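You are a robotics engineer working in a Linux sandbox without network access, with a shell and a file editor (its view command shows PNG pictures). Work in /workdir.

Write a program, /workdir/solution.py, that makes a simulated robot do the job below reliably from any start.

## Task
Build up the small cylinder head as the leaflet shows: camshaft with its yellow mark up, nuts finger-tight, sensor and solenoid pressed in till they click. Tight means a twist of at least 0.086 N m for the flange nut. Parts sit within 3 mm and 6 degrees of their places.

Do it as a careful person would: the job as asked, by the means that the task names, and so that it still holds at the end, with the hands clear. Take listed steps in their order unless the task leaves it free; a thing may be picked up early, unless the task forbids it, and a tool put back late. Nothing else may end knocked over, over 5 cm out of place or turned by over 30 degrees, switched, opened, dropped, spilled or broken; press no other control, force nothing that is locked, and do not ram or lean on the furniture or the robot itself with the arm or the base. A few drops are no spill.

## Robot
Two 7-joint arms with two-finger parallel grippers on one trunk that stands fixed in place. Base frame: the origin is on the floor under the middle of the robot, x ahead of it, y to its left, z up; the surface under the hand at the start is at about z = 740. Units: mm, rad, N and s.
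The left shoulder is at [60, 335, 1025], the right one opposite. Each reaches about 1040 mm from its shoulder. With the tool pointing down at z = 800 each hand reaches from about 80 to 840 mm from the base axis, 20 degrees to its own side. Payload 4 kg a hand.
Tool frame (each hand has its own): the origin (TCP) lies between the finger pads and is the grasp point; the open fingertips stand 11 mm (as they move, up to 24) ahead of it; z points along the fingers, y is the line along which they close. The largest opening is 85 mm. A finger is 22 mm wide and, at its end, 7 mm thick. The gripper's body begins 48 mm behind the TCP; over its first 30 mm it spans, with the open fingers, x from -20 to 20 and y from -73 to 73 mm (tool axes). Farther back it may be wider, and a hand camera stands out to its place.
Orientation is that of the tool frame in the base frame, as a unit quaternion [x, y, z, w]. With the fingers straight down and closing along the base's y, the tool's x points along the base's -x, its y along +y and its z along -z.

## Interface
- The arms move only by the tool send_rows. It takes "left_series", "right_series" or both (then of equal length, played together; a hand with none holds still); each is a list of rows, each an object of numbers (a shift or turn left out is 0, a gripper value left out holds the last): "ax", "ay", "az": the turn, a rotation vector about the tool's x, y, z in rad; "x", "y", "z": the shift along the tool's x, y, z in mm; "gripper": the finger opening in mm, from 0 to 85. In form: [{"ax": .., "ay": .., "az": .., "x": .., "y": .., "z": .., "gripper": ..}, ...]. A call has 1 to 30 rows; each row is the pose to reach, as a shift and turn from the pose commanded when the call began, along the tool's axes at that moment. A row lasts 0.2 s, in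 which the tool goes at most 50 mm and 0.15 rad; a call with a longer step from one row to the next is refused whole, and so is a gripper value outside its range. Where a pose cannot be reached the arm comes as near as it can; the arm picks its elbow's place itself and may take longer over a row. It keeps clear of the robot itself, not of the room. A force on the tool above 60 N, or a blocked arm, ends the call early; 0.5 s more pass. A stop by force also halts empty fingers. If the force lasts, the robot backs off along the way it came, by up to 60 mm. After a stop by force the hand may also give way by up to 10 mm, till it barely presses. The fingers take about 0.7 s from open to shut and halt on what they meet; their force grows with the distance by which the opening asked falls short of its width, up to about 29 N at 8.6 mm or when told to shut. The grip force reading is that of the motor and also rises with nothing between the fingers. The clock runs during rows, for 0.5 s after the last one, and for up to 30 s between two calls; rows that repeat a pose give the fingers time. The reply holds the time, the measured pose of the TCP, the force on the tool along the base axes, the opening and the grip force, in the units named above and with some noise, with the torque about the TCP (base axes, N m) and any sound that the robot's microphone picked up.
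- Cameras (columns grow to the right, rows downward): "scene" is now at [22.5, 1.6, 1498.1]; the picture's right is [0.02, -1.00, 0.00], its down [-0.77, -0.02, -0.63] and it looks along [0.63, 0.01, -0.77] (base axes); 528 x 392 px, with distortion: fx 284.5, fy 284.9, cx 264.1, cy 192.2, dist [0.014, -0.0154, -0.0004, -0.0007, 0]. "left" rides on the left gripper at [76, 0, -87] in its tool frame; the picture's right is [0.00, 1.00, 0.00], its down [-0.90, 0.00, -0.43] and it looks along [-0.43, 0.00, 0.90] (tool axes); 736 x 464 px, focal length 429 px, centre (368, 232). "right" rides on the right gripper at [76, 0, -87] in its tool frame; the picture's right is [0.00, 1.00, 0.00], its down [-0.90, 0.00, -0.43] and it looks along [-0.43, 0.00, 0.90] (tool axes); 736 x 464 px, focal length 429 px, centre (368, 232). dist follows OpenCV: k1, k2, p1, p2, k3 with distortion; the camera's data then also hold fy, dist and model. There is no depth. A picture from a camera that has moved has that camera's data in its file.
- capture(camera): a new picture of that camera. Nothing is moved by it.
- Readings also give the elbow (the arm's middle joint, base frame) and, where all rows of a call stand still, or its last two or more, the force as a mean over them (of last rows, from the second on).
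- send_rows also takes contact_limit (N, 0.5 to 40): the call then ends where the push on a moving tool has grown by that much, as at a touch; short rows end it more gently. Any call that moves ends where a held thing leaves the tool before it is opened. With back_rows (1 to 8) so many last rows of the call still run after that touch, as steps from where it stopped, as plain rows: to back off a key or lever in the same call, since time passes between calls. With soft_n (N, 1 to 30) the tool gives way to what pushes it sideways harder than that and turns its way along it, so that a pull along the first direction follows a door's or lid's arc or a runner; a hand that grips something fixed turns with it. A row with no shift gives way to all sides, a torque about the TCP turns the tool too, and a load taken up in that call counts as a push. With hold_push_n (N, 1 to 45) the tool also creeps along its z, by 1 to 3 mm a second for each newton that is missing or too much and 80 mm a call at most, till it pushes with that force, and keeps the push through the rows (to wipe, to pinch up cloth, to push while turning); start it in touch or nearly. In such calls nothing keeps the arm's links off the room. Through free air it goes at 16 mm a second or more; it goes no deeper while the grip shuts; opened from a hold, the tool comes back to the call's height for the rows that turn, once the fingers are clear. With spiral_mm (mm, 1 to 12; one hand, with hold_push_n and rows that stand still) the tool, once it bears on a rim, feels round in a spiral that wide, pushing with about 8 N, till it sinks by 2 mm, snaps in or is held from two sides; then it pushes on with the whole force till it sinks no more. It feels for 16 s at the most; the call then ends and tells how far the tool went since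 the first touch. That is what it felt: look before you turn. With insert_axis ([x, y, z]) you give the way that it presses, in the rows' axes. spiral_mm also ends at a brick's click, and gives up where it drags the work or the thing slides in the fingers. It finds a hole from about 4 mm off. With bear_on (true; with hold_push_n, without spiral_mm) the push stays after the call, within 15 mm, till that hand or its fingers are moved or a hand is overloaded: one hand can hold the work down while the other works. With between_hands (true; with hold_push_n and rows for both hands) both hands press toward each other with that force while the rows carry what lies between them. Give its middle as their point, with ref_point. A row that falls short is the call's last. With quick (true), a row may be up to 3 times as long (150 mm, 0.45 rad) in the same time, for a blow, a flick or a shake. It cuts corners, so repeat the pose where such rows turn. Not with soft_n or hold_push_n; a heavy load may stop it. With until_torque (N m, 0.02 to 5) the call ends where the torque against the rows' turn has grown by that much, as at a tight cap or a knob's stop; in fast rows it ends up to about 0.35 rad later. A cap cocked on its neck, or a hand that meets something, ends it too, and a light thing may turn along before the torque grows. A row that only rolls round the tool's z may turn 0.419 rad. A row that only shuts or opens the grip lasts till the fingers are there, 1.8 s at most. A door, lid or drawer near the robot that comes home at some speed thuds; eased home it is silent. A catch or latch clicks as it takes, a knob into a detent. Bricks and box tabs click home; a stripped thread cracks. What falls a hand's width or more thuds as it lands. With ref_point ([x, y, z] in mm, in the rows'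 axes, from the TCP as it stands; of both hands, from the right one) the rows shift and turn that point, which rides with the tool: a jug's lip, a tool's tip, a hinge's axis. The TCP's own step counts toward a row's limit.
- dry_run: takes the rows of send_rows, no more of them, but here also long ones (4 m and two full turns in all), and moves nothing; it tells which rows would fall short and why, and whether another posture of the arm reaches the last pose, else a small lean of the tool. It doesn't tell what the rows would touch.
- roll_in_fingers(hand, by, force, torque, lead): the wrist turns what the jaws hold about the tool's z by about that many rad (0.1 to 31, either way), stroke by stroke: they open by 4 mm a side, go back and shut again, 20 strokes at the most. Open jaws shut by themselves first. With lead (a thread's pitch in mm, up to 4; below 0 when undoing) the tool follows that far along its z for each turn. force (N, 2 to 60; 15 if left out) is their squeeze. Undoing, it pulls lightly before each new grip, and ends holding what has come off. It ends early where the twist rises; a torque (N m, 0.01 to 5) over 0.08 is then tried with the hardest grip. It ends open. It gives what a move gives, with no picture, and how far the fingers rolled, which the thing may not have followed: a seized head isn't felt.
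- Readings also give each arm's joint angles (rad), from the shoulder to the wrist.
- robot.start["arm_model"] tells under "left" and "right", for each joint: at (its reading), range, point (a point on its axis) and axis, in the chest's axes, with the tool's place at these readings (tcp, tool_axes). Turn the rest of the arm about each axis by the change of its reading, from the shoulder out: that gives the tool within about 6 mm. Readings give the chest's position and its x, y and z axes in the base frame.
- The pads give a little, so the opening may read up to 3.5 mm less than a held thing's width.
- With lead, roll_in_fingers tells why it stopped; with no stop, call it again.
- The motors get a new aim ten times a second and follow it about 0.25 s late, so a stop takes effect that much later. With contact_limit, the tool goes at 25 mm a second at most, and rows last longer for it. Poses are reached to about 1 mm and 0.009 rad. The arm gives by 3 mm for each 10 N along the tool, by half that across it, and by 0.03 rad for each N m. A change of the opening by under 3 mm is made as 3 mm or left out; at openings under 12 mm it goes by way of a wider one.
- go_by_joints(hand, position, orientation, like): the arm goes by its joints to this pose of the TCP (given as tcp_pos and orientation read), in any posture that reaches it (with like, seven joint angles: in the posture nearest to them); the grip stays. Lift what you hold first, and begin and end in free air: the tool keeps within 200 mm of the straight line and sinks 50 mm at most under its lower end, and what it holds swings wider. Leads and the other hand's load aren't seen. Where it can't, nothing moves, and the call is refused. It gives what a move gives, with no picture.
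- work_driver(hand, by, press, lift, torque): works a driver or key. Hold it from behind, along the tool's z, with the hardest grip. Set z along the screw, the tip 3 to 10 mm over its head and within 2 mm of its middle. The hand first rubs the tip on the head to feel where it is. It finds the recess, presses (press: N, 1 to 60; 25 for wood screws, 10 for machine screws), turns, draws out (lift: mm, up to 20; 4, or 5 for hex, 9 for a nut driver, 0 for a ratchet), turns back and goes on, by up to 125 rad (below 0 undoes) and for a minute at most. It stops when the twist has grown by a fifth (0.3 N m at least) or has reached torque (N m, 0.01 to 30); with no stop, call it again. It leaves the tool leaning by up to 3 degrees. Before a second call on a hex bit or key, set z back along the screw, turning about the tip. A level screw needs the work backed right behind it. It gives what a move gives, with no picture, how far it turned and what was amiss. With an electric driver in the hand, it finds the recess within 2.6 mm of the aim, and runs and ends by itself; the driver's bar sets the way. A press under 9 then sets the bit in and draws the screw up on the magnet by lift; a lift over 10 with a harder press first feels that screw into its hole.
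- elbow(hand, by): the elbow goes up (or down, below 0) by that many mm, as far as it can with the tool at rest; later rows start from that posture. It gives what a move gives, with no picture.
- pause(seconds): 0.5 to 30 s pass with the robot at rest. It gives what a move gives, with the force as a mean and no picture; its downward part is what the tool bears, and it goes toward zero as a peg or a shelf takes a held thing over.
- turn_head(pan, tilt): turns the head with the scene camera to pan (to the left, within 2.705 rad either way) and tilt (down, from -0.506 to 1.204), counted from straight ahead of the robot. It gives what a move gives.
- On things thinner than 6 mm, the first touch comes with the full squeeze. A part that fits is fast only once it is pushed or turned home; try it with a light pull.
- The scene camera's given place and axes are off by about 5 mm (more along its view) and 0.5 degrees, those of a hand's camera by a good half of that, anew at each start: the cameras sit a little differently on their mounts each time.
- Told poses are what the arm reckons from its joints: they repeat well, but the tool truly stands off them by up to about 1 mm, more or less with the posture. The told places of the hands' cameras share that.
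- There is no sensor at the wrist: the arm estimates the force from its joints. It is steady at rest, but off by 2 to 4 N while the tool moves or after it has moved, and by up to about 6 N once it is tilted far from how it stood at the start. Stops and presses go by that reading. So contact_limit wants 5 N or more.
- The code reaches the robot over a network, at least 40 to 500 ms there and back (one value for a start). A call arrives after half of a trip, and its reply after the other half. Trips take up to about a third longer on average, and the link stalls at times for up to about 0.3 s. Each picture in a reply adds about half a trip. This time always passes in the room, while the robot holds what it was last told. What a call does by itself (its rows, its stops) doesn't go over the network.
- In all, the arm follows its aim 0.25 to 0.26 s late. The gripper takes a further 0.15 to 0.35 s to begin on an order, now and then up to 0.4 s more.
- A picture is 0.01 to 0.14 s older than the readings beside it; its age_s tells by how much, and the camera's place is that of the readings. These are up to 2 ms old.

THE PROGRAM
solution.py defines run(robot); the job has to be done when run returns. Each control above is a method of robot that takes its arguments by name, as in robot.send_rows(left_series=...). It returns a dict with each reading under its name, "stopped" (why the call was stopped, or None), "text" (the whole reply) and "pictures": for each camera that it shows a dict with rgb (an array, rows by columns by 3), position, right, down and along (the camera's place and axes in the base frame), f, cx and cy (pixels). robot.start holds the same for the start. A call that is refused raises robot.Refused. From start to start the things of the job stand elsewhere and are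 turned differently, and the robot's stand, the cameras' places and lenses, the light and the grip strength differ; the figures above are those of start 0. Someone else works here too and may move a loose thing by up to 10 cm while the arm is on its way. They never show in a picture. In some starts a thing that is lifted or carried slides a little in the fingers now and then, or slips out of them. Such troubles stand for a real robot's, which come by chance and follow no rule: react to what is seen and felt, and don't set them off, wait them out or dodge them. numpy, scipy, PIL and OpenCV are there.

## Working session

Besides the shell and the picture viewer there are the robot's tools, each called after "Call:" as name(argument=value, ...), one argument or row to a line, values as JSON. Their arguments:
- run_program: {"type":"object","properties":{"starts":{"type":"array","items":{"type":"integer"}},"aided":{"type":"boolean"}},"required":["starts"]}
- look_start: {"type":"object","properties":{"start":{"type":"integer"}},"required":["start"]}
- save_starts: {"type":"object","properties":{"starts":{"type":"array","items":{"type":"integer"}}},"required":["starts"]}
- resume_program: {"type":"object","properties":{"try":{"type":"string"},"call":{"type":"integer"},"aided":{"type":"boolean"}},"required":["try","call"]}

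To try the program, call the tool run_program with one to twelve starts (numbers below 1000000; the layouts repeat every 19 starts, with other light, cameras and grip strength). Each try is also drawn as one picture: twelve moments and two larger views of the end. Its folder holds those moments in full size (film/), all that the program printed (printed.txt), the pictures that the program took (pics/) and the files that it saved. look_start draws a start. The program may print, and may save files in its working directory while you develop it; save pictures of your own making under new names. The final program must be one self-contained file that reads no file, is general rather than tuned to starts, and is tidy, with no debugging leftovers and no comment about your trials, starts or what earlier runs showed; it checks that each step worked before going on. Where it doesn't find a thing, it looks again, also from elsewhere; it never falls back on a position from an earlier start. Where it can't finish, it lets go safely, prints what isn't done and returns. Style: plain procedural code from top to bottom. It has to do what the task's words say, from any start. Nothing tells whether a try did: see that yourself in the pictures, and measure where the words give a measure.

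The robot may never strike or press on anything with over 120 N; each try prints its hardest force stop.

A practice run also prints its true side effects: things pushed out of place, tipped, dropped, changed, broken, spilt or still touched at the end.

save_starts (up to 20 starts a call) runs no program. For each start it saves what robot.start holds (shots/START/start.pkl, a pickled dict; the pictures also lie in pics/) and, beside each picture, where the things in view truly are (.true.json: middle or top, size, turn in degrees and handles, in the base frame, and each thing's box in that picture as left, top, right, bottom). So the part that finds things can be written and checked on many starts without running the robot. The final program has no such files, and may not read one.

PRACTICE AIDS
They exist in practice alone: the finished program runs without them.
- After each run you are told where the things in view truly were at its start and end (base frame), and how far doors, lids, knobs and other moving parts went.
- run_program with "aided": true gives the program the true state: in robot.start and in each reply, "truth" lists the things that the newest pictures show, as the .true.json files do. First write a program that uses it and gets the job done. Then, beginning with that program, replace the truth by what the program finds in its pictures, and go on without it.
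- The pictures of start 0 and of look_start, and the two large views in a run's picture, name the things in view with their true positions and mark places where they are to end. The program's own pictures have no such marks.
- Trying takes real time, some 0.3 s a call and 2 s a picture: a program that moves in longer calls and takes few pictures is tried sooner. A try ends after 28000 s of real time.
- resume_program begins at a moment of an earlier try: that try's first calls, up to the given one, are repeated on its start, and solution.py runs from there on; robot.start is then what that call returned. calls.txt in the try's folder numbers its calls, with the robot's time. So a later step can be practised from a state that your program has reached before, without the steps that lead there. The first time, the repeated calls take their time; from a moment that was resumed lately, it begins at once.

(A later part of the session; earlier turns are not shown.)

View /tmp/a.png

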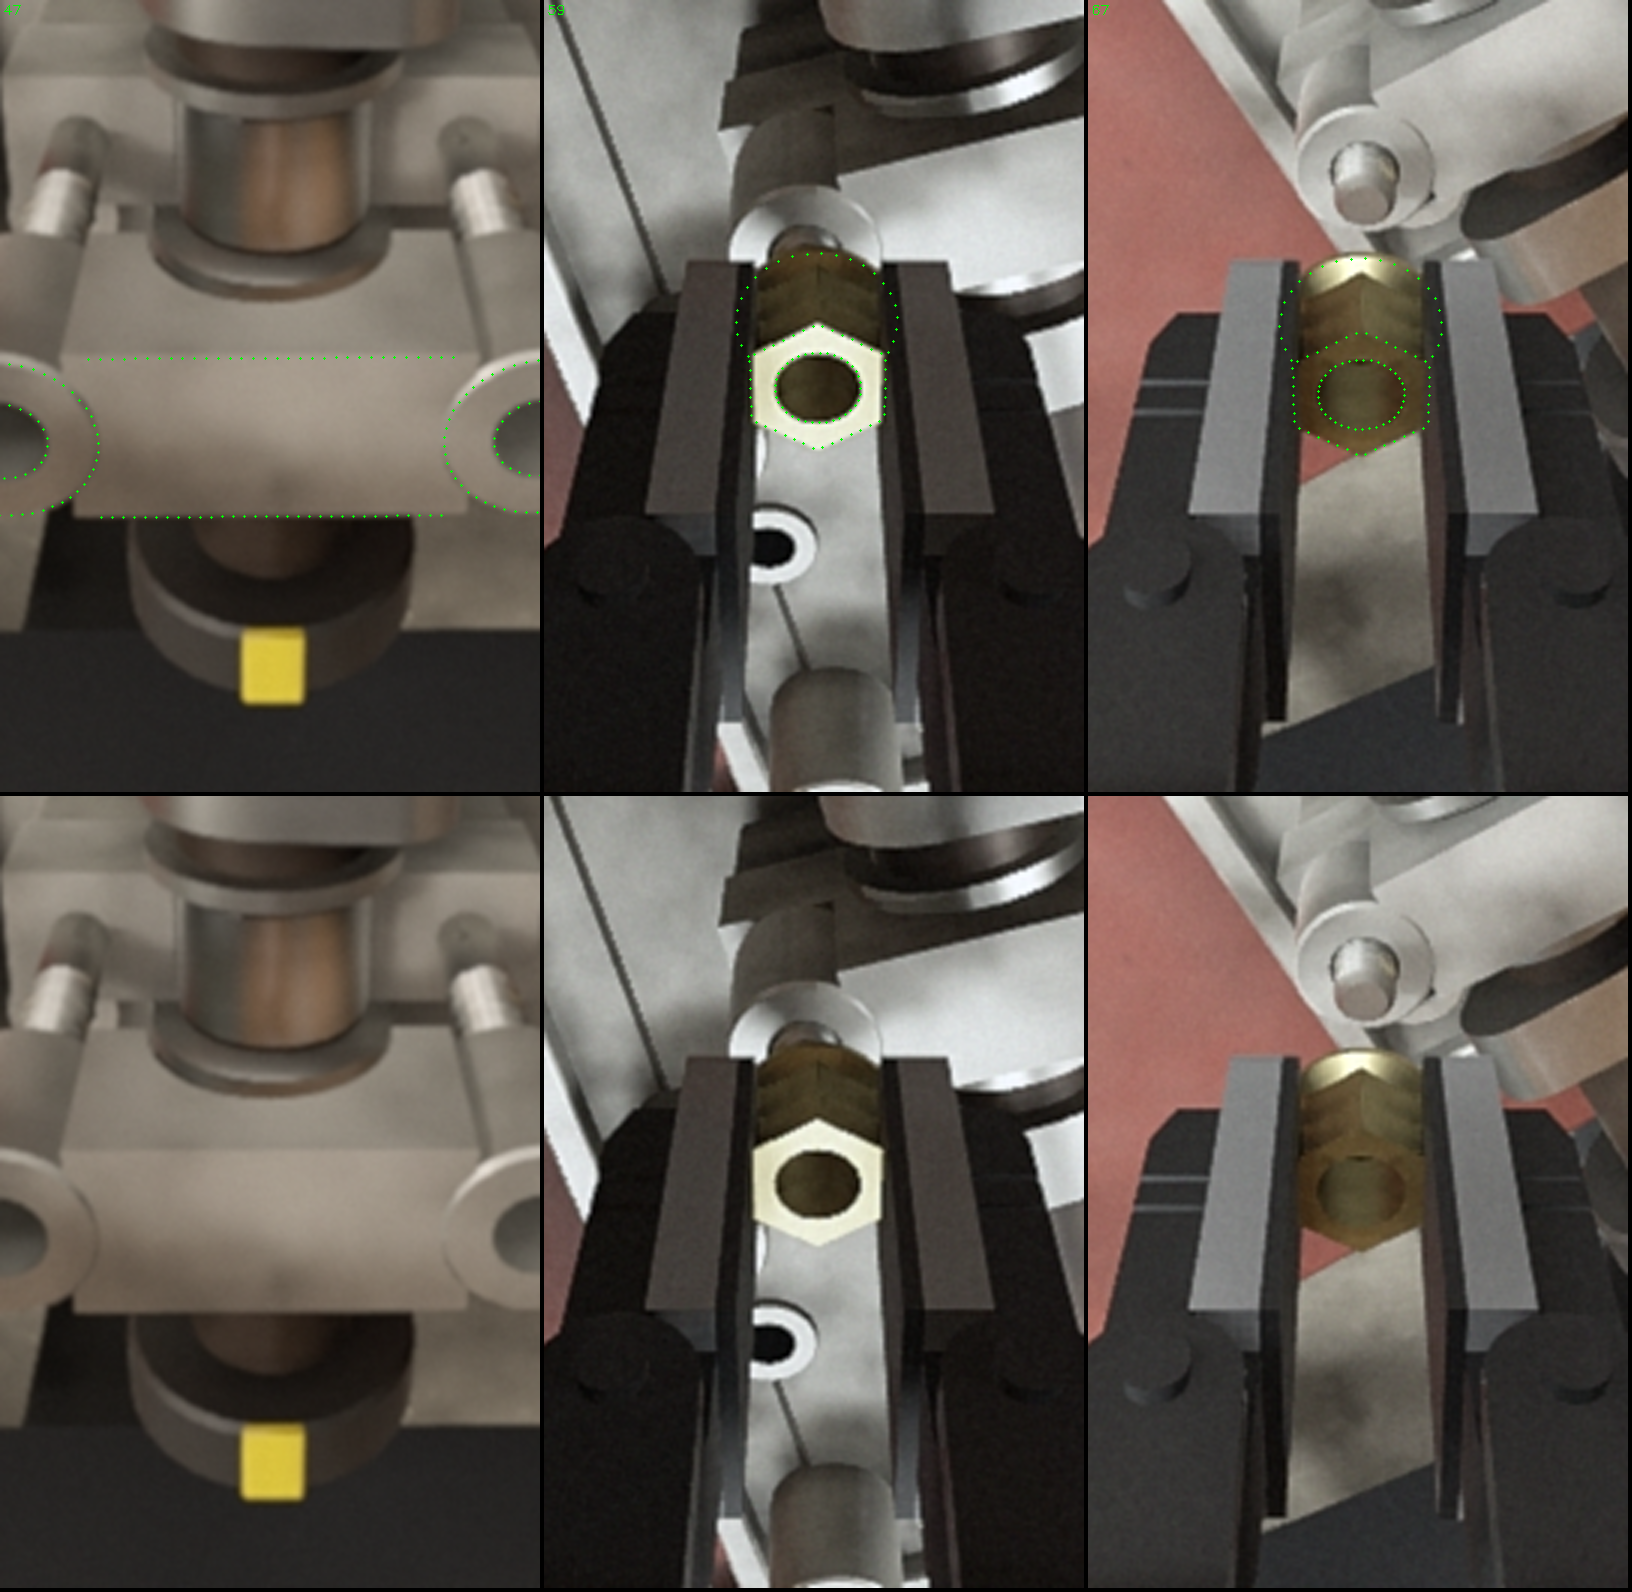

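```bash
cd /workdir; ls; ls dev; wc -l dev/*.py; cat dev/build.sh; cat dev/s1_shapes.py
```

```text
__pycache__
dev
pics
runs
shots
solution.py
start0
base0.py
base1.py
build.sh
devlib.py
ex1.py
ex2.py
ex3.py
ex4.py
ex5.py
fit_fing.py
fit_head.py
fit_head2.py
fit_parts.py
head_fit.pkl
head_fit2.pkl
mont.py
off.py
s1_shapes.py
s2_sight.py
s3_find.py
s4_motion.py
s5_plan.py
s6_handle.py
tools.py
   39 dev/base0.py
   44 dev/base1.py
   18 dev/devlib.py
   23 dev/ex1.py
   21 dev/ex2.py
    8 dev/ex3.py
   27 dev/ex4.py
   29 dev/ex5.py
   20 dev/fit_fing.py
   20 dev/fit_head.py
   27 dev/fit_head2.py
   45 dev/fit_parts.py
    9 dev/mont.py
   39 dev/off.py
  204 dev/s1_shapes.py
  256 dev/s2_sight.py
  179 dev/s3_find.py
  154 dev/s4_motion.py
  177 dev/s5_plan.py
  291 dev/s6_handle.py
  113 dev/tools.py
 1743 total
#!/bin/sh
# build.sh [extra main file]
cd /workdir/dev; cat s[0-9]_*.py devlib.py $1 > ../solution.py; python3 -m py_compile ../solution.py
"""Builds up the small cylinder head: tappets, camshaft, caps, nuts, solenoid and sensor.

Every thing is found by laying its drawn edges over the hand cameras' pictures. Each part is
measured again in the fingers, set into its place by feel and then checked by sight.
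Poses are 4 x 4 matrices in the base frame; lengths are in mm, angles in rad.
"""
from functools import cache

import cv2
import numpy as np
from numpy import pi
from numpy.linalg import inv, norm
from scipy.spatial.transform import Rotation

# ---------------------------------------------------------------- poses

TABLE = 740.0
HANDS = ("left", "right")


def shift(x=0.0, y=0.0, z=0.0):
    pose = np.eye(4)
    pose[:3, 3] = x, y, z
    return pose


def turn(x=0.0, y=0.0, z=0.0):
    pose = np.eye(4)
    pose[:3, :3] = Rotation.from_rotvec([x, y, z]).as_matrix()
    return pose


def apply(pose, points):
    return np.asarray(points, float) @ pose[:3, :3].T + pose[:3, 3]


def pointing(point, yaw, tilt=0.0, roll=0.0):
    """Tool pose with the fingers down and the camera looking towards yaw; tilt leans them that way."""
    return shift(*point) @ turn(z=yaw) @ turn(y=-tilt) @ turn(x=roll) @ turn(y=pi)


def angles_of(pose):
    yaw, pitch, roll = Rotation.from_matrix((pose @ turn(y=pi))[:3, :3]).as_euler("ZYX")
    return np.array([yaw, -pitch, roll])


def heading(vector):
    return np.arctan2(vector[1], vector[0])


def wrap(angle):
    return (angle + pi) % (2 * pi) - pi


def angle_between(a, b):
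    return np.arccos(np.clip(a @ b / norm(a) / norm(b), -1, 1))


def cross(a, b):
    return np.array([a[1] * b[2] - a[2] * b[1], a[2] * b[0] - a[0] * b[2], a[0] * b[1] - a[1] * b[0]])


# ---------------------------------------------------------------- shapes of the things
# A shape has solids (upright rods and blocks), the edges that show in a picture, and the rods
# whose side outlines show.

def rod(z0, z1, radius, x=0.0, y=0.0):
    return {"round": True, "middle": np.array([x, y, (z0 + z1) / 2]),
            "half": np.array([radius, radius, (z1 - z0) / 2])}


def block(x0, x1, y0, y1, z0, z1):
    low, high = np.array([x0, y0, z0], float), np.array([x1, y1, z1], float)
    return {"round": False, "middle": (low + high) / 2, "half": np.abs(high - low) / 2}


def ring(z, radius, x=0.0, y=0.0, pitch=1.5):
    a = np.linspace(0, 2 * pi, max(16, int(2 * pi * radius / pitch)), endpoint=False) + 0.03
    return np.stack([x + radius * np.cos(a), y + radius * np.sin(a), z + 0 * a, -np.sin(a), np.cos(a), 0 * a], 1)


def line(a, b, pitch=1.5):
    a, b = np.array(a, float), np.array(b, float)
    count = max(2, int(norm(b - a) / pitch))
    points = a + (b - a) * (np.arange(count)[:, None] + 0.5) / count
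    return np.hstack([points, np.tile((b - a) / norm(b - a), (count, 1))])


def polygon(corners, z, pitch=1.5):
    return np.vstack([line([*a, z], [*b, z], pitch) for a, b in zip(corners, np.roll(corners, -1, 0))])


def rectangle(x0, x1, y0, y1, z, pitch=1.5):
    return polygon([(x0, y0), (x1, y0), (x1, y1), (x0, y1)], z, pitch)


def shape(solids, edges, outlined=()):
    return {"solids": list(solids), "edges": np.vstack(edges), "outlined": list(outlined)}


def stepped(steps, more_solids=(), more_edges=(), pitch=1.5):
    """A turned part from its steps (from, to, radius)."""
    rods = [rod(*step) for step in steps]
    rings = [ring(z, radius, pitch=pitch) for z0, z1, radius in steps for z in (z0, z1)]
    return shape(rods + list(more_solids), rings + list(more_edges), rods)


def plug_shape(length):
    return stepped([(2, 15, 8), (15, 17, 8.4), (17, 22, 8), (22, 25, 12.4), (25, length - 12, 11.4),
                    (length - 12, length, 7.5)], [rod(0, 2, 6.3)], [ring(0, 6.3)])


# The head's frame: x along the camshaft, towards the sensor's corner; z up from the table.
CAM_Y, CAM_Z, CAP_TOP, STUD_TOP, BORE_TOP, PORT_TOP = 14.0, 99.0, 119.0, 127.0, 72.0, 84.0
BORES = [(x, CAM_Y) for x in (-81, -29, 29, 81)]
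SADDLES = [(x, CAM_Y) for x in (-55, 55)]
STUDS = [(x, y + side) for x, y in SADDLES for side in (-24, 24)]
PORTS = {"solenoid": (-5, -43), "sensor": (88, -43)}
BOLT_HOLES = [(90, 48), (0, 48), (-90, 48), (40, -43), (-88, -43)]
PLUG_LENGTH = {"solenoid": 68.0, "sensor": 56.0}
HEXAGON = [(7.5 * np.cos(a), 7.5 * np.sin(a)) for a in np.arange(6) * pi / 3]

SHAPES = {
    "head": shape(
        [block(-112, 112, -66, 66, 0, 59), block(-116, 116, -66, 70, 0, 50)]
        + [block(-112, 112, 60 * s, 66 * s, 59, 63) for s in (-1, 1)]
        + [block(106 * s, 112 * s, -66, 66, 59, 63) for s in (-1, 1)]
        + [rod(59, 70.5, 18.4, x, y) for x, y in BORES]
        + [rod(59, 82.6, 12.7, x, y) for x, y in PORTS.values()]
        + [block(x - 9, x + 9, y - 33, y + 33, 59, CAM_Z) for x, y in SADDLES]
        + [rod(CAM_Z, STUD_TOP, 3.9, x, y) for x, y in STUDS],
        [rectangle(-111.9, 111.9, -65.9, 65.9, 63, 4)]
        + [ring(60, radius, x, y) for x, y in BOLT_HOLES for radius in (5.05, 9)]
        + [ring(z, radius, x, y, 3) for x, y in BORES for z, radius in ((71.7, 18.45), (70.5, 15.15))]
        + [ring(z, radius, x, y, 2) for x, y in PORTS.values() for z, radius in ((83.7, 12.7), (82.6, 8.55))]
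        + [rectangle(x - 9.1, x + 9.1, y + 12.1 * s, y + 33.1 * s, CAM_Z, 4) for x, y in SADDLES for s in (-1, 1)]
        + [ring(STUD_TOP, 2.8, x, y) for x, y in STUDS]),
    "tappet": shape([rod(0, 23.5, 15)], [ring(24, 14.6, pitch=1), ring(0.5, 15, pitch=4)], [rod(1, 23, 15)]),
    # The camshaft's z runs along it, away from the flange; its x points to the yellow mark.
    "camshaft": stepped(
        [(-129.5, -118, 20.8), (-118, -87, 11.5), (-68.8, -66, 15.5), (-66, -44, 11.9), (-44, -41.2, 15.5),
         (-23, 23, 11.5), (46.4, 63.6, 11.9), (87, 99.7, 11.5)],
        [rod(-118, 99, 11.4)] + [rod(z - 6, z + 6, 16) for z in (-81, -29, 29, 81)]
        + [rod(z - 6, z + 6, 10, y=y) for z, y in ((-81, -12.5), (-29, 12.5), (29, -12.5), (81, 12.5))],
        [ring(z + side, 16, pitch=2.5) for z in (-81, -29, 29, 81) for side in (-6.1, 6.1)], pitch=2.5),
    "cap": shape(
        [block(-9, 9, -16, 16, 0, 20)] + [rod(0, 20, 9, y=y) for y in (-24, 24)],
        [ring(20, radius, y=y, pitch=1) for y in (-24, 24) for radius in (4.3, 8.75)]
        + [line([x, -16, 20], [x, 16, 20], 1) for x in (-9.05, 9.05)]),
    "nut": shape([rod(0, 1.5, 8.4), rod(1.5, 12, 6.6)],
                 [ring(12, 4.15, pitch=0.7), polygon(HEXAGON, 12, 1), ring(1, 8.4)]),
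    "solenoid": plug_shape(PLUG_LENGTH["solenoid"]),
    "sensor": plug_shape(PLUG_LENGTH["sensor"]),
    "stand": shape([block(-60, 60, -25, 25, 0, 6)] + [rod(6, 31, 12.6, x) for x in (-35, 35)],
                   [rectangle(-60, 60, -25, 25, 6, 3)] + [ring(31, r, x) for x in (-35, 35) for r in (9, 12.6)]),
    "rest": shape([block(-85, 85, -35, 35, 0, 8)]
                  + [block(x - 6, x + 6, y - 6, y + 6, 8, 46) for x in (-55, 55) for y in (-24, 24)],
                  [rectangle(-85, 85, -35, 35, 8, 3)]),
    # The leaflet's frame lies in the middle of its lower edge; it leans back towards its y.
    "leaflet": shape(
        [block(-210, 210, y, 254, 0, 1.08 * y) for y in range(2, 203, 5)],
        [line([-210, 0, 2], [210, 0, 2], 4)] + [line([x, 0, 2], [x, 202, 218], 4) for x in (-210, 210)]),
}


def fingertip(gap):
    """How far the fingertips stand ahead of the TCP at this opening."""
    return np.sqrt(57.5 ** 2 - (gap / 2 - 5.5) ** 2) - 33.1


def gripper_solids(gap):
    tip = fingertip(gap)
    solids = [block(-20, 20, -42, 42, -100, -48), rod(-300, -100, 40), block(60, 101, -17, 17, -120, -80),
              block(35, 70, -8, 8, -130, -103), block(-56, -30, -17, 17, -123, -84),
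              block(35, 82, -47, 47, -166, -143)]
    for side in (-1, 1):
        inner = side * gap / 2
        solids += [block(-11, 11, inner, inner + side * 7, tip - 38, tip),
                   block(-8, 8, inner, inner + side * 13.5, tip - 38, tip - 6),
                   block(-14, 14, inner, inner + side * 33, tip - 60, tip - 42),
                   block(-19, 19, inner, inner + side * 17, tip - 60, tip - 36),
                   block(-19, 19, side * min(gap / 2, 10), side * (62 + gap / 6), -96, tip - 60)]
    return solids


def finger_shape(gap):
    tip, edges = fingertip(gap), []
    for side in (-1, 1):
        y = side * gap / 2
        edges += [line([-6, y, tip], [5, y, tip], 0.6), line([-10.9, y, tip - 6], [-10.9, y, tip - 30], 1),
                  line([10.9, y + side * 6.7, tip - 5], [10.9, y + side * 6.7, tip - 12], 0.7),
                  line([9.6, y + side * 1.5, tip - 1.3], [9.6, y + side * 5.7, tip - 1.3], 0.4)]
    return shape([], edges)


def corners_of(solid):
    """Points whose hull is the solid."""
    if solid["round"]:
        around = [(np.cos(a), np.sin(a)) for a in np.arange(12) * pi / 6]
    else:
        around = [(-1, -1), (-1, 1), (1, 1), (1, -1)]
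    return solid["middle"] + solid["half"] * np.array([(x, y, z) for x, y in around for z in (-1, 1)])
```

```bash
cd /workdir/dev; cat s2_sight.py; cat s3_find.py
```

```text
# ---------------------------------------------------------------- what the program knows

CAMERA_LEAN = np.arctan2(0.4289, 0.9033)
CAMERA_IN_TOOL = shift(76, 0, -87) @ turn(y=-CAMERA_LEAN) @ turn(z=pi / 2)

STATE = {"robot": None, "reply": None}
ARMS = {hand: {"shoulder": np.array([60.0, 335.0 * side, 1025.0]), "side": side,
               "camera": CAMERA_IN_TOOL, "mount": np.eye(4), "held": None, "in_hand": None} for hand, side in zip(HANDS, (1, -1))}
THINGS = []  # each has a kind, a pose (None while it is held) and, once it is in the head, a seat
TABLE_GRID = np.stack(np.meshgrid(np.arange(150.0, 1050, 10), np.arange(-700.0, 700, 10), TABLE), -1)[:, :, 0]
BARE = np.zeros(TABLE_GRID.shape[:2], bool)  # where the table was last seen bare


def of_kind(kind):
    return [thing for thing in THINGS if thing["kind"] == kind]


def the(kind):
    return next(iter(of_kind(kind)), None)


def tool_pose(hand):
    pose = shift(*STATE["reply"][hand + "_tcp_pos"])
    pose[:3, :3] = Rotation.from_quat(STATE["reply"][hand + "_orientation"]).as_matrix()
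    return pose


def finger_gap(hand):
    return STATE["reply"][hand + "_finger_gap"]


# ---------------------------------------------------------------- pictures

def told_place(picture):
    told = shift(*picture["position"])
    told[:3, :3] = Rotation.from_matrix(np.stack([picture[k] for k in ("right", "down", "along")], 1)).as_matrix()
    return told


def shot_from(picture, hand, gap):
    """A hand camera's picture with all that is needed to measure in it."""
    told = told_place(picture)
    colours = np.asarray(picture["rgb"], np.float32)
    shot = {"hand": hand, "gap": gap, "told": told, "tool": told @ inv(ARMS[hand]["camera"]), "f": picture["f"],
            "centre": np.array([picture["cx"], picture["cy"]]), "colours": cv2.GaussianBlur(colours, (0, 0), 0.7)}
    smooth = cv2.GaussianBlur(colours, (0, 0), 1.2)
    shot["slopes"] = np.stack([cv2.Sobel(smooth, -1, 1, 0), cv2.Sobel(smooth, -1, 0, 1)], 2) / 8
    covered = silhouette(shot, gripper_solids(gap), shot["tool"])
    if ARMS[hand]["held"]:
        covered |= silhouette(shot, SHAPES[ARMS[hand]["held"]["kind"]]["solids"], shot["tool"] @ ARMS[hand]["in_hand"])
    shot["covered"] = cv2.dilate(covered, np.ones((7, 7), np.uint8))
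    return shot


def take_shot(hand):
    reply = STATE["robot"].capture(camera=hand)
    dev_shot(hand, reply)  # dev
    return shot_from(reply["pictures"][hand], hand, finger_gap(hand))


def camera_of(shot):
    return shot["told"] @ ARMS[shot["hand"]]["mount"]


def project(shot, points):
    local = apply(inv(camera_of(shot)), points)
    return local[..., :2] / np.maximum(local[..., 2:], 5.0) * shot["f"] + shot["centre"]


def on_level(shot, pixels, z):
    """The points at height z that these pixels show."""
    camera = camera_of(shot)
    flat = (np.asarray(pixels, float) - shot["centre"]) / shot["f"]
    rays = flat @ camera[:3, :2].T + camera[:3, 2]
    return camera[:3, 3] + rays * (z - camera[2, 3]) / np.minimum(rays[..., 2:], -1e-3)


def silhouette(shot, solids, pose):
    mask = np.zeros(shot["colours"].shape[:2], np.uint8)
    for solid in solids:
        points = apply(pose, corners_of(solid))
        if apply(inv(camera_of(shot)), points)[:, 2].min() > 10:
            cv2.fillConvexPoly(mask, cv2.convexHull(np.round(project(shot, points)).astype(np.int32)), 1)
    return mask


def hidden(points, eye, solids):
    """Which points have one of the solids between them and the eye."""
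    rays = eye - points
    rays[np.abs(rays) < 1e-6] = 1e-6
    result = np.zeros(len(points), bool)
    for solid in solids:
        start, half = points - solid["middle"], solid["half"] - 0.25
        a, b = (-half - start) / rays, (half - start) / rays
        enter, leave = np.minimum(a, b), np.maximum(a, b)
        if solid["round"]:
            speed, along = (rays[:, :2] ** 2).sum(1), (start[:, :2] * rays[:, :2]).sum(1)
            root = np.sqrt(np.maximum(along ** 2 - speed * ((start[:, :2] ** 2).sum(1) - half[0] ** 2), 0))
            enter[:, 0], leave[:, 0] = (-along - root) / speed, (-along + root) / speed
        result |= np.maximum(enter.max(1), 0) < np.minimum(leave.min(1), 1)
    return result


def visible_edges(form, pose, shot, others=None):
    """The shape's edges that should show. Without others, it lies in the fingers and nothing covers it."""
    eye = camera_of(shot)[:3, 3]
    local_eye, edges = apply(inv(pose), eye), [form["edges"]]
    for solid in form["outlined"]:
        towards, (radius, _, half) = (local_eye - solid["middle"])[:2], solid["half"]
        for side in (-1, 1):
            a = heading(towards) + side * np.arccos(min(1, radius / norm(towards)))
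            point = solid["middle"] + [radius * np.cos(a), radius * np.sin(a), 0]
            edges.append(line(point - [0, 0, half], point + [0, 0, half]))
    edges = np.vstack(edges)
    points = apply(pose, edges[:, :3])
    pixels = project(shot, points)
    rows, columns = shot["covered"].shape
    shown = (pixels > 4).all(1) & (pixels < [columns - 5, rows - 5]).all(1)
    shown &= ~hidden(edges[:, :3], local_eye, form["solids"])
    if others is not None:
        shown &= sample(shot["covered"], pixels) == 0
        for thing in others:
            back = inv(thing["pose"])
            shown[shown] = ~hidden(apply(back, points[shown]), apply(back, eye), SHAPES[thing["kind"]]["solids"])
    return edges[shown]


def sample(image, pixels):
    pixels = np.clip(np.round(pixels), 0, [image.shape[1] - 1, image.shape[0] - 1]).astype(int)
    return image[pixels[..., 1], pixels[..., 0]]


def in_picture(edges, pose, shot):
    """Edge points in the camera's frame, their pixels and the edges' normals there."""
    local = inv(camera_of(shot)) @ pose
    points, tangents = apply(local, edges[:, :3]), edges[:, 3:] @ local[:3, :3].T
    flat = points[:, :2] / points[:, 2:]
    normals = (tangents[:, :2] - flat * tangents[:, 2:])[:, ::-1] * [1, -1]
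    return points, flat * shot["f"] + shot["centre"], normals / (norm(normals, axis=1, keepdims=True) + 1e-9)


def edge_equations(edges, pose, shot, reach):
    """For each edge point: how it moves with a twist in the camera's frame, how far off the
    picture's edge lies (within reach pixels), and how clear that edge is."""
    points, pixels, normals = in_picture(edges, pose, shot)
    steps = np.arange(-reach - 1, reach + 1.01, 0.5)
    profiles = 0
    for aside in (-1, 0, 1):
        at = (pixels + aside * normals[:, ::-1] * [-1, 1])[:, None] + steps[:, None] * normals[:, None]
        profiles = profiles + cv2.remap(shot["colours"], at.astype(np.float32), None, cv2.INTER_LINEAR) / 3
    slope = norm(profiles[:, 2:] - profiles[:, :-2], axis=2) / np.sqrt(3)
    steps, before, here, after = steps[2:-2], slope[:, :-2], slope[:, 1:-1], slope[:, 2:]
    peaks = here * (here >= before) * (here > after) * np.exp(-0.5 * (steps / (0.6 * reach)) ** 2)
    pick = np.arange(len(edges)), peaks.argmax(1)
    a, b, c = before[pick], here[pick], after[pick]
    offsets = steps[pick[1]] + 0.25 * np.clip((a - c) / np.minimum(a - 2 * b + c, -1e-6), -1, 1)
    clarity = np.clip((b - 2) / 12, 0, 1) * (peaks.max(1) > 0)
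    depth = points[:, 2:]
    gain = np.hstack([normals, -(normals * points[:, :2]).sum(1, keepdims=True) / depth]) * shot["f"] / depth
    return np.hstack([gain, np.cross(points, gain)]), offsets, clarity


def robust_step(matrix, offsets, clarity, reach, slack, so_far):
    """The least-squares step that heeds no stray edges and keeps within about the slack."""
    step = np.zeros(len(slack))
    for scale in (reach, reach / 2, reach / 4, reach / 4):
        weights = 0.25 * clarity / (1 + ((offsets - matrix @ step) / max(scale, 0.5)) ** 2)
        step = np.linalg.solve((matrix.T * weights) @ matrix + np.diag(slack ** -2.0),
                               (matrix.T * weights) @ offsets - so_far / slack ** 2)
    return step


def twist_seen(frame, shot):
    """Turns a twist in this frame into one in the camera's frame."""
    local = inv(camera_of(shot)) @ frame
    axes = local[:3, :3]
    return np.block([[axes, np.cross(local[:3, 3], axes.T).T], [np.zeros((3, 3)), axes]])


def twisted(pose, frame, twist):
    return frame @ shift(*twist[:3]) @ turn(*twist[3:]) @ inv(frame) @ pose


def middle_of(form):
    corners = np.vstack([corners_of(solid) for solid in form["solids"]])
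    return (corners.min(0) + corners.max(0)) / 2


def fit(form, pose, shot, slack, others=None, axes=np.eye(4), reaches=(4, 3, 2, 2)):
    """Lays the shape onto the picture. Slack is how far it may shift along and turn about the
    axes. Gives the pose and the share of its edges that the picture bears out."""
    slack, so_far = np.maximum(slack, 1e-5), np.zeros(6)
    for number, reach in enumerate(reaches):
        if number in (0, len(reaches) - 2):
            edges = visible_edges(form, pose, shot, others)
        if len(edges) < 25:
            return pose, 0.0
        frame = axes.copy()
        frame[:3, 3] = apply(pose, middle_of(form))
        matrix, offsets, clarity = edge_equations(edges, pose, shot, reach)
        matrix = matrix @ twist_seen(frame, shot)
        step = robust_step(matrix, offsets, clarity, reach, slack, so_far)
        pose, so_far = twisted(pose, frame, step), so_far + step
    return pose, float(np.mean(clarity * np.exp(-0.5 * ((offsets - matrix @ step) / 0.7) ** 2)))


def slide(form, pose, shot, span, others=None, normal=(0, 0, 1)):
    """Shifts the shape by up to span pixels, in the plane with this normal, to where it matches best."""
    edges = visible_edges(form, pose, shot, others)
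    if len(edges) < 25:
        return pose, 0.0
    edges = edges[::1 + len(edges) // 300]
    _, pixels, normals = in_picture(edges, pose, shot)
    steps = np.linspace(-span, span, 2 * int(span / 1.5) + 1)
    shifts = np.stack(np.meshgrid(steps, steps), -1).reshape(-1, 2)
    slopes = np.einsum("snac,na->snc", sample(shot["slopes"], pixels + shifts[:, None]), normals.astype(np.float32))
    scores = np.minimum(norm(slopes, axis=2) / 20, 1).mean(1)
    camera, middle = camera_of(shot), apply(pose, edges[:, :3].mean(0))
    flat = (project(shot, middle) + shifts[scores.argmax()] - shot["centre"]) / shot["f"]
    ray = camera[:3, :2] @ flat + camera[:3, 2]
    moved = camera[:3, 3] + ray * ((middle - camera[:3, 3]) @ normal) / (ray @ normal)
    return shift(*(moved - middle)) @ pose, float(scores.max())


def calibrate(hand, shots, head):
    """Finds how the camera truly sits on the hand, from views of the head and of the fingers."""
    form, count = SHAPES["head"], len(shots)
    slack = np.r_[[5] * 3, [0.02] * 3, 30, 30, 1, 1e-3, 1e-3, 0.3, [0.3, 0.3, 0.3, 5e-4, 5e-4, 5e-4] * count]
    so_far = np.zeros(len(slack))
    for number, shot in enumerate(shots):
        pose = max((slide(form, head @ turn(z=a), shot, 24, []) for a in (-0.025, 0, 0.025)), key=lambda f: f[1])[0]
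        pose = fit(form, pose, shot, (9, 9, 5, 0.01, 0.01, 0.1), [], reaches=(5, 4, 3, 2))[0]
        off = inv(head) @ pose
        so_far[12 + 6 * number:][:6] = np.r_[off[:3, 3], Rotation.from_matrix(off[:3, :3]).as_rotvec()]
    for attempt, reach in enumerate((3, 3, 4, 3, 2, 2)):
        equations = []
        for number, shot in enumerate(shots):
            own = slice(12 + 6 * number, 18 + 6 * number)
            pose = twisted(head, head, so_far[own])
            matrix, offsets, clarity = edge_equations(visible_edges(form, pose, shot, []), pose, shot, reach)
            rows = np.zeros((len(matrix), len(slack)))
            rows[:, :6] = -matrix
            rows[:, 6:12] = rows[:, own] = matrix @ twist_seen(head, shot)
            equations.append((rows, offsets, clarity))
            if attempt >= 2:
                edges = finger_shape(shot["gap"])["edges"]
                matrix, offsets, clarity = edge_equations(edges, shot["tool"], shot, reach)
                equations.append((np.pad(-matrix, ((0, 0), (0, len(slack) - 6))), offsets, clarity))
        matrix, offsets, clarity = (np.concatenate(part) for part in zip(*equations))
        step = robust_step(matrix, offsets, clarity, reach, slack, so_far)
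        ARMS[hand]["mount"] = ARMS[hand]["mount"] @ shift(*step[:3]) @ turn(*step[3:6])
        head, so_far = twisted(head, head, step[6:12]), so_far + step
    dev("calibrated", hand, so_far[:3], np.degrees(so_far[3:6]), "head", head[:3, 3], np.degrees(heading(head[:3, 0])), "views", so_far[12:].reshape(-1, 6)[:, :3].ravel())  # dev
    return head, float(np.mean(clarity * np.exp(-0.5 * (offsets / 0.7) ** 2)))


# ---------------------------------------------------------------- finding the things

COUNTS = {"head": 1, "leaflet": 1, "stand": 1, "camshaft": 1, "solenoid": 1, "sensor": 1, "cap": 2, "tappet": 4, "nut": 4}
ON_REST = shift(z=45) @ turn(y=pi / 2) @ turn(z=pi)


def outline(length, width, corner, z, offset):
    """Points round a rounded rectangle, offset outwards."""
    points = rectangle(-length / 2, length / 2, -width / 2, width / 2, z, (length + width) / 14)[:, :3]
    core = np.clip(points, [corner - length / 2, corner - width / 2, z], [length / 2 - corner, width / 2 - corner, z])
    return core + (points - core) / norm(points - core, axis=1, keepdims=True) * (corner + offset)


def lying(kind, pose, length, width, corner, z, turns):
    """One way for a thing to lie: its pose, and the patch that it then covers as seen from above."""
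    margin = 2 + width / 16
    return {"kind": kind, "pose": pose, "z": z, "length": length, "width": width, "turns": turns,
            "yaws": [0.0] if length == width else np.arange(0, pi, pi / np.ceil(pi * length / 3 / margin)),
            "inside": np.vstack([outline(length, width, corner, z, -margin),
                                 outline(length - width / 2, width / 2, corner / 2, z, -margin / 2)]),
            "outside": outline(length, width, corner, z, 1 + margin)}


def lying_plug(kind):
    length = PLUG_LENGTH[kind]
    pose = shift(24 - length / 2, 0, 12.4) @ turn(y=pi / 2 + 1 / (length - 36)) @ shift(z=-24)
    return lying(kind, pose, length, 22, 11, 12, (0, pi))


def leaning_leaflet():
    def along_edges(margin):
        corners = np.array([(-210, 130), (-210, 0), (210, 0), (210, 130)]) + margin * np.array([(-1, 0), (-1, -1), (1, -1), (1, 0)])
        points = np.vstack([line([*a, 0], [*b, 0], 22) for a, b in zip(corners, corners[1:])])
        return np.stack([points[:, 0], points[:, 1] - 40, 1.08 * np.maximum(points[:, 1], 0)], 1)
    return {"kind": "leaflet", "pose": shift(y=-40), "z": 43, "length": 200, "width": 150, "turns": (0,),
            "yaws": np.arange(0, 2 * pi, 0.07), "inside": along_edges(-14), "outside": along_edges(14)}


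WAYS = [lying("head", np.eye(4), 224, 132, 16, 63, (0, pi)), leaning_leaflet(),
        lying("stand", np.eye(4), 120, 50, 8, 6, (0,)), lying("camshaft", ON_REST, 170, 70, 10, 8, (0, pi)),
        lying_plug("solenoid"), lying_plug("sensor"), lying("cap", turn(z=pi / 2), 66, 18, 9, 19, (0,)),
        lying("tappet", np.eye(4), 30, 30, 15, 24, (0,)), lying("nut", np.eye(4), 17, 17, 8.5, 8, (0,))]


def tints(shot):
    """Maps of what is not the red table, and of how blue, yellow and light it is beside the table."""
    if "thing" not in shot:
        red, green, blue = np.log(shot["colours"] + 12).transpose(2, 0, 1)
        redness = red - 2 * green + blue
        table = redness > min(0.12, np.percentile(redness, 95))
        level = max(0.2, np.median(redness[table]))
        shot["yellow"], shot["light"] = (m - np.median(m[table]) for m in (green - blue, green))
        shot["blue"] = np.clip((blue - red - np.median((blue - red)[table]) - 0.5) / 0.15, 0, 1)
        shot["thing"] = np.clip((0.62 - redness / level) / 0.35, 0, 1) * (1 - shot["blue"])
        bare = cv2.morphologyEx(np.uint8(redness > 0.5 * level), cv2.MORPH_OPEN, np.ones((9, 9), np.uint8))
        _, labels, sizes, _ = cv2.connectedComponentsWithStats(bare)
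        shot["bare"] = bare * (sizes[labels, cv2.CC_STAT_AREA] > 4000)
        shot["table"] = np.zeros_like(bare)
        if shot["bare"].any():
            cv2.fillConvexPoly(shot["table"], cv2.convexHull(cv2.findNonZero(np.uint8(shot["bare"]))), 1)
    return shot


def placed(but=None):
    return [thing for thing in THINGS if thing["pose"] is not None and thing is not but]


def shown_at(shot, points, covered):
    pixels = project(shot, points)
    rows, columns = covered.shape
    return pixels, (pixels > 0).all(-1) & (pixels < [columns, rows]).all(-1) & (sample(covered, pixels) == 0)


def patches(way, shot, covered):
    """Where the picture shows a patch like this one, as poses on the table, the likeliest first."""
    strength = tints(shot)["blue" if way["kind"] == "stand" else "thing"]
    scale = shot["f"] / (camera_of(shot)[2, 3] - TABLE - way["z"])
    stride = max(2, int(scale * (1 + way["width"] / 16)))
    around = cv2.blur(strength, (1 + int(0.9 * way["width"] * scale),) * 2)
    wider = cv2.blur(strength, (1 + int(2.2 * way["width"] * scale),) * 2)
    rows, columns = np.nonzero(((around > 0.45) & (wider < 0.9) & (shot["table"] > covered))[::stride, ::stride])
    if not len(rows):
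        return []
    places = on_level(shot, np.stack([columns, rows], 1) * stride, TABLE + way["z"]) - [0, 0, way["z"]]
    contrasts = []
    for yaw in way["yaws"]:
        means = []
        for points in (way["inside"], way["outside"]):
            pixels, shown = shown_at(shot, places[:, None] + apply(turn(z=yaw), points), covered)
            means.append((sample(strength, pixels) * shown).sum(1) / np.maximum(shown.sum(1), 1))
            means[0] = means[0] * (shown.mean(1) > 0.6)
        contrasts.append(means[0] - means[1])
    best, yaws, found = np.max(contrasts, 0), np.array(way["yaws"])[np.argmax(contrasts, 0)], []
    while best.max() > (0.45 if way["length"] == way["width"] else 0.6) and len(found) < COUNTS[way["kind"]] + 2:
        k = best.argmax()
        found.append((shift(*places[k]) @ turn(z=yaws[k]), best[k]))
        best[norm(places - places[k], axis=1) < way["width"]] = 0
    return found


def floor_at(point, things):
    """How high a part lies here: on the table, or on the plate of the stand or the rest."""
    for thing in things:
        plate = SHAPES[thing["kind"]]["solids"][0]
        if thing["kind"] in ("stand", "rest") and (np.abs(apply(inv(thing["pose"]), point)) < plate["half"])[:2].all():
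            return 2 * plate["half"][2]
    return 0.0


def measure(kind, pose, shot, others, span):
    """Fits a loose thing to the picture, searching by span mm. Gives its pose and how well it fits."""
    form = SHAPES[kind]
    pixels = span * shot["f"] / norm(camera_of(shot)[:3, 3] - pose[:3, 3])
    pose = slide(form, pose, shot, pixels, others)[0]
    tilt = 0.03 if kind in PLUG_LENGTH else 0.003
    turns = (-0.35, 0, 0.35) if kind == "nut" else (0,)
    return max((fit(form, pose @ turn(z=a), shot, (4, 4, 0.7, tilt, tilt, 0.15), others) for a in turns), key=lambda f: f[1])


def has_its_colour(kind, pose, shot):
    if kind not in ("solenoid", "sensor", "cap"):
        return True
    pixels = project(shot, apply(pose, line([0, -12, 20], [0, 12, 20])[:, :3] if kind == "cap" else ring(35, 6)[:, :3]))
    yellow, light = (sample(tints(shot)[name], pixels).mean() for name in ("yellow", "light"))
    return kind == ("solenoid" if yellow > 0.05 else "cap" if light > 0.15 else "sensor")


def centre_of(thing):
    return apply(thing["pose"], middle_of(SHAPES[thing["kind"]]))


def cover(covered, shot, thing):
    """Marks the thing's pixels as explained, unless other parts may lie on it."""
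    if thing["kind"] not in ("stand", "rest"):
        covered |= cv2.dilate(silhouette(shot, SHAPES[thing["kind"]]["solids"], thing["pose"]), None)


def detect(shot, kinds, covered):
    """The loose things of these kinds that the picture shows where it is not yet explained."""
    others, found = [thing for thing in placed() if thing["kind"] in ("head", "leaflet")], []
    for way in (way for way in WAYS if way["kind"] in kinds):
        kind = way["kind"]
        for place, contrast in patches(way, shot, covered):
            if sample(covered, project(shot, place[:3, 3] + [0, 0, way["z"]])):
                continue
            if way["width"] < 40:
                place = shift(z=floor_at(place[:3, 3], found + placed())) @ place
            pose, score = max((measure(kind, place @ turn(z=a) @ way["pose"], shot, others, 3 + way["length"] / 14)
                               for a in way["turns"]), key=lambda f: f[1])
            if score * contrast > (0.3 if way["length"] == way["width"] else 0.22) and has_its_colour(kind, pose, shot):
                found.append({"kind": kind, "pose": pose, "seat": None, "score": score, "contrast": contrast})
                cover(covered, shot, found[-1])
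                if way["pose"] is ON_REST:
                    found.append({"kind": "rest", "pose": pose @ inv(ON_REST), "seat": None, "score": score, "contrast": contrast})
                    covered |= silhouette(shot, SHAPES["rest"]["solids"], found[-1]["pose"])
    return found


def in_view(thing, shot):
    corners = np.vstack([corners_of(solid) for solid in SHAPES[thing["kind"]]["solids"]])
    return shown_at(shot, apply(thing["pose"], corners), shot["covered"])[1].mean() > 0.9


def note_things(shot, kinds):
    """Brings the list of things up to date with a picture from above."""
    stale = [thing for thing in placed() if thing["kind"] in kinds and thing["seat"] is None and in_view(thing, shot)]
    THINGS[:] = [thing for thing in THINGS if not any(thing is old for old in stale)]
    covered = shot["covered"].copy()
    for thing in placed():
        cover(covered, shot, thing)
    for thing in detect(shot, kinds, covered):
        THINGS[:] = [old for old in THINGS if not old["kind"] == thing["kind"] in ("stand", "rest")] + [thing]
    for thing in stale:
        if not sample(covered, project(shot, centre_of(thing))) and len(of_kind(thing["kind"])) < COUNTS[thing["kind"]]:
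            if measure(thing["kind"], thing["pose"], shot, placed(), 3)[1] > 0.5:
                THINGS.append(thing)
    pixels, shown = shown_at(shot, TABLE_GRID, shot["covered"])
    BARE[shown] = sample(tints(shot)["bare"], pixels[shown]) > 0
    dev("   things", *["%s%s%.2f" % (t["kind"][:3], _f(np.round(centre_of(t)[:2])), t["score"]) for t in placed() if t["seat"] is None and t["kind"] in kinds and in_view(t, shot)])  # dev
```

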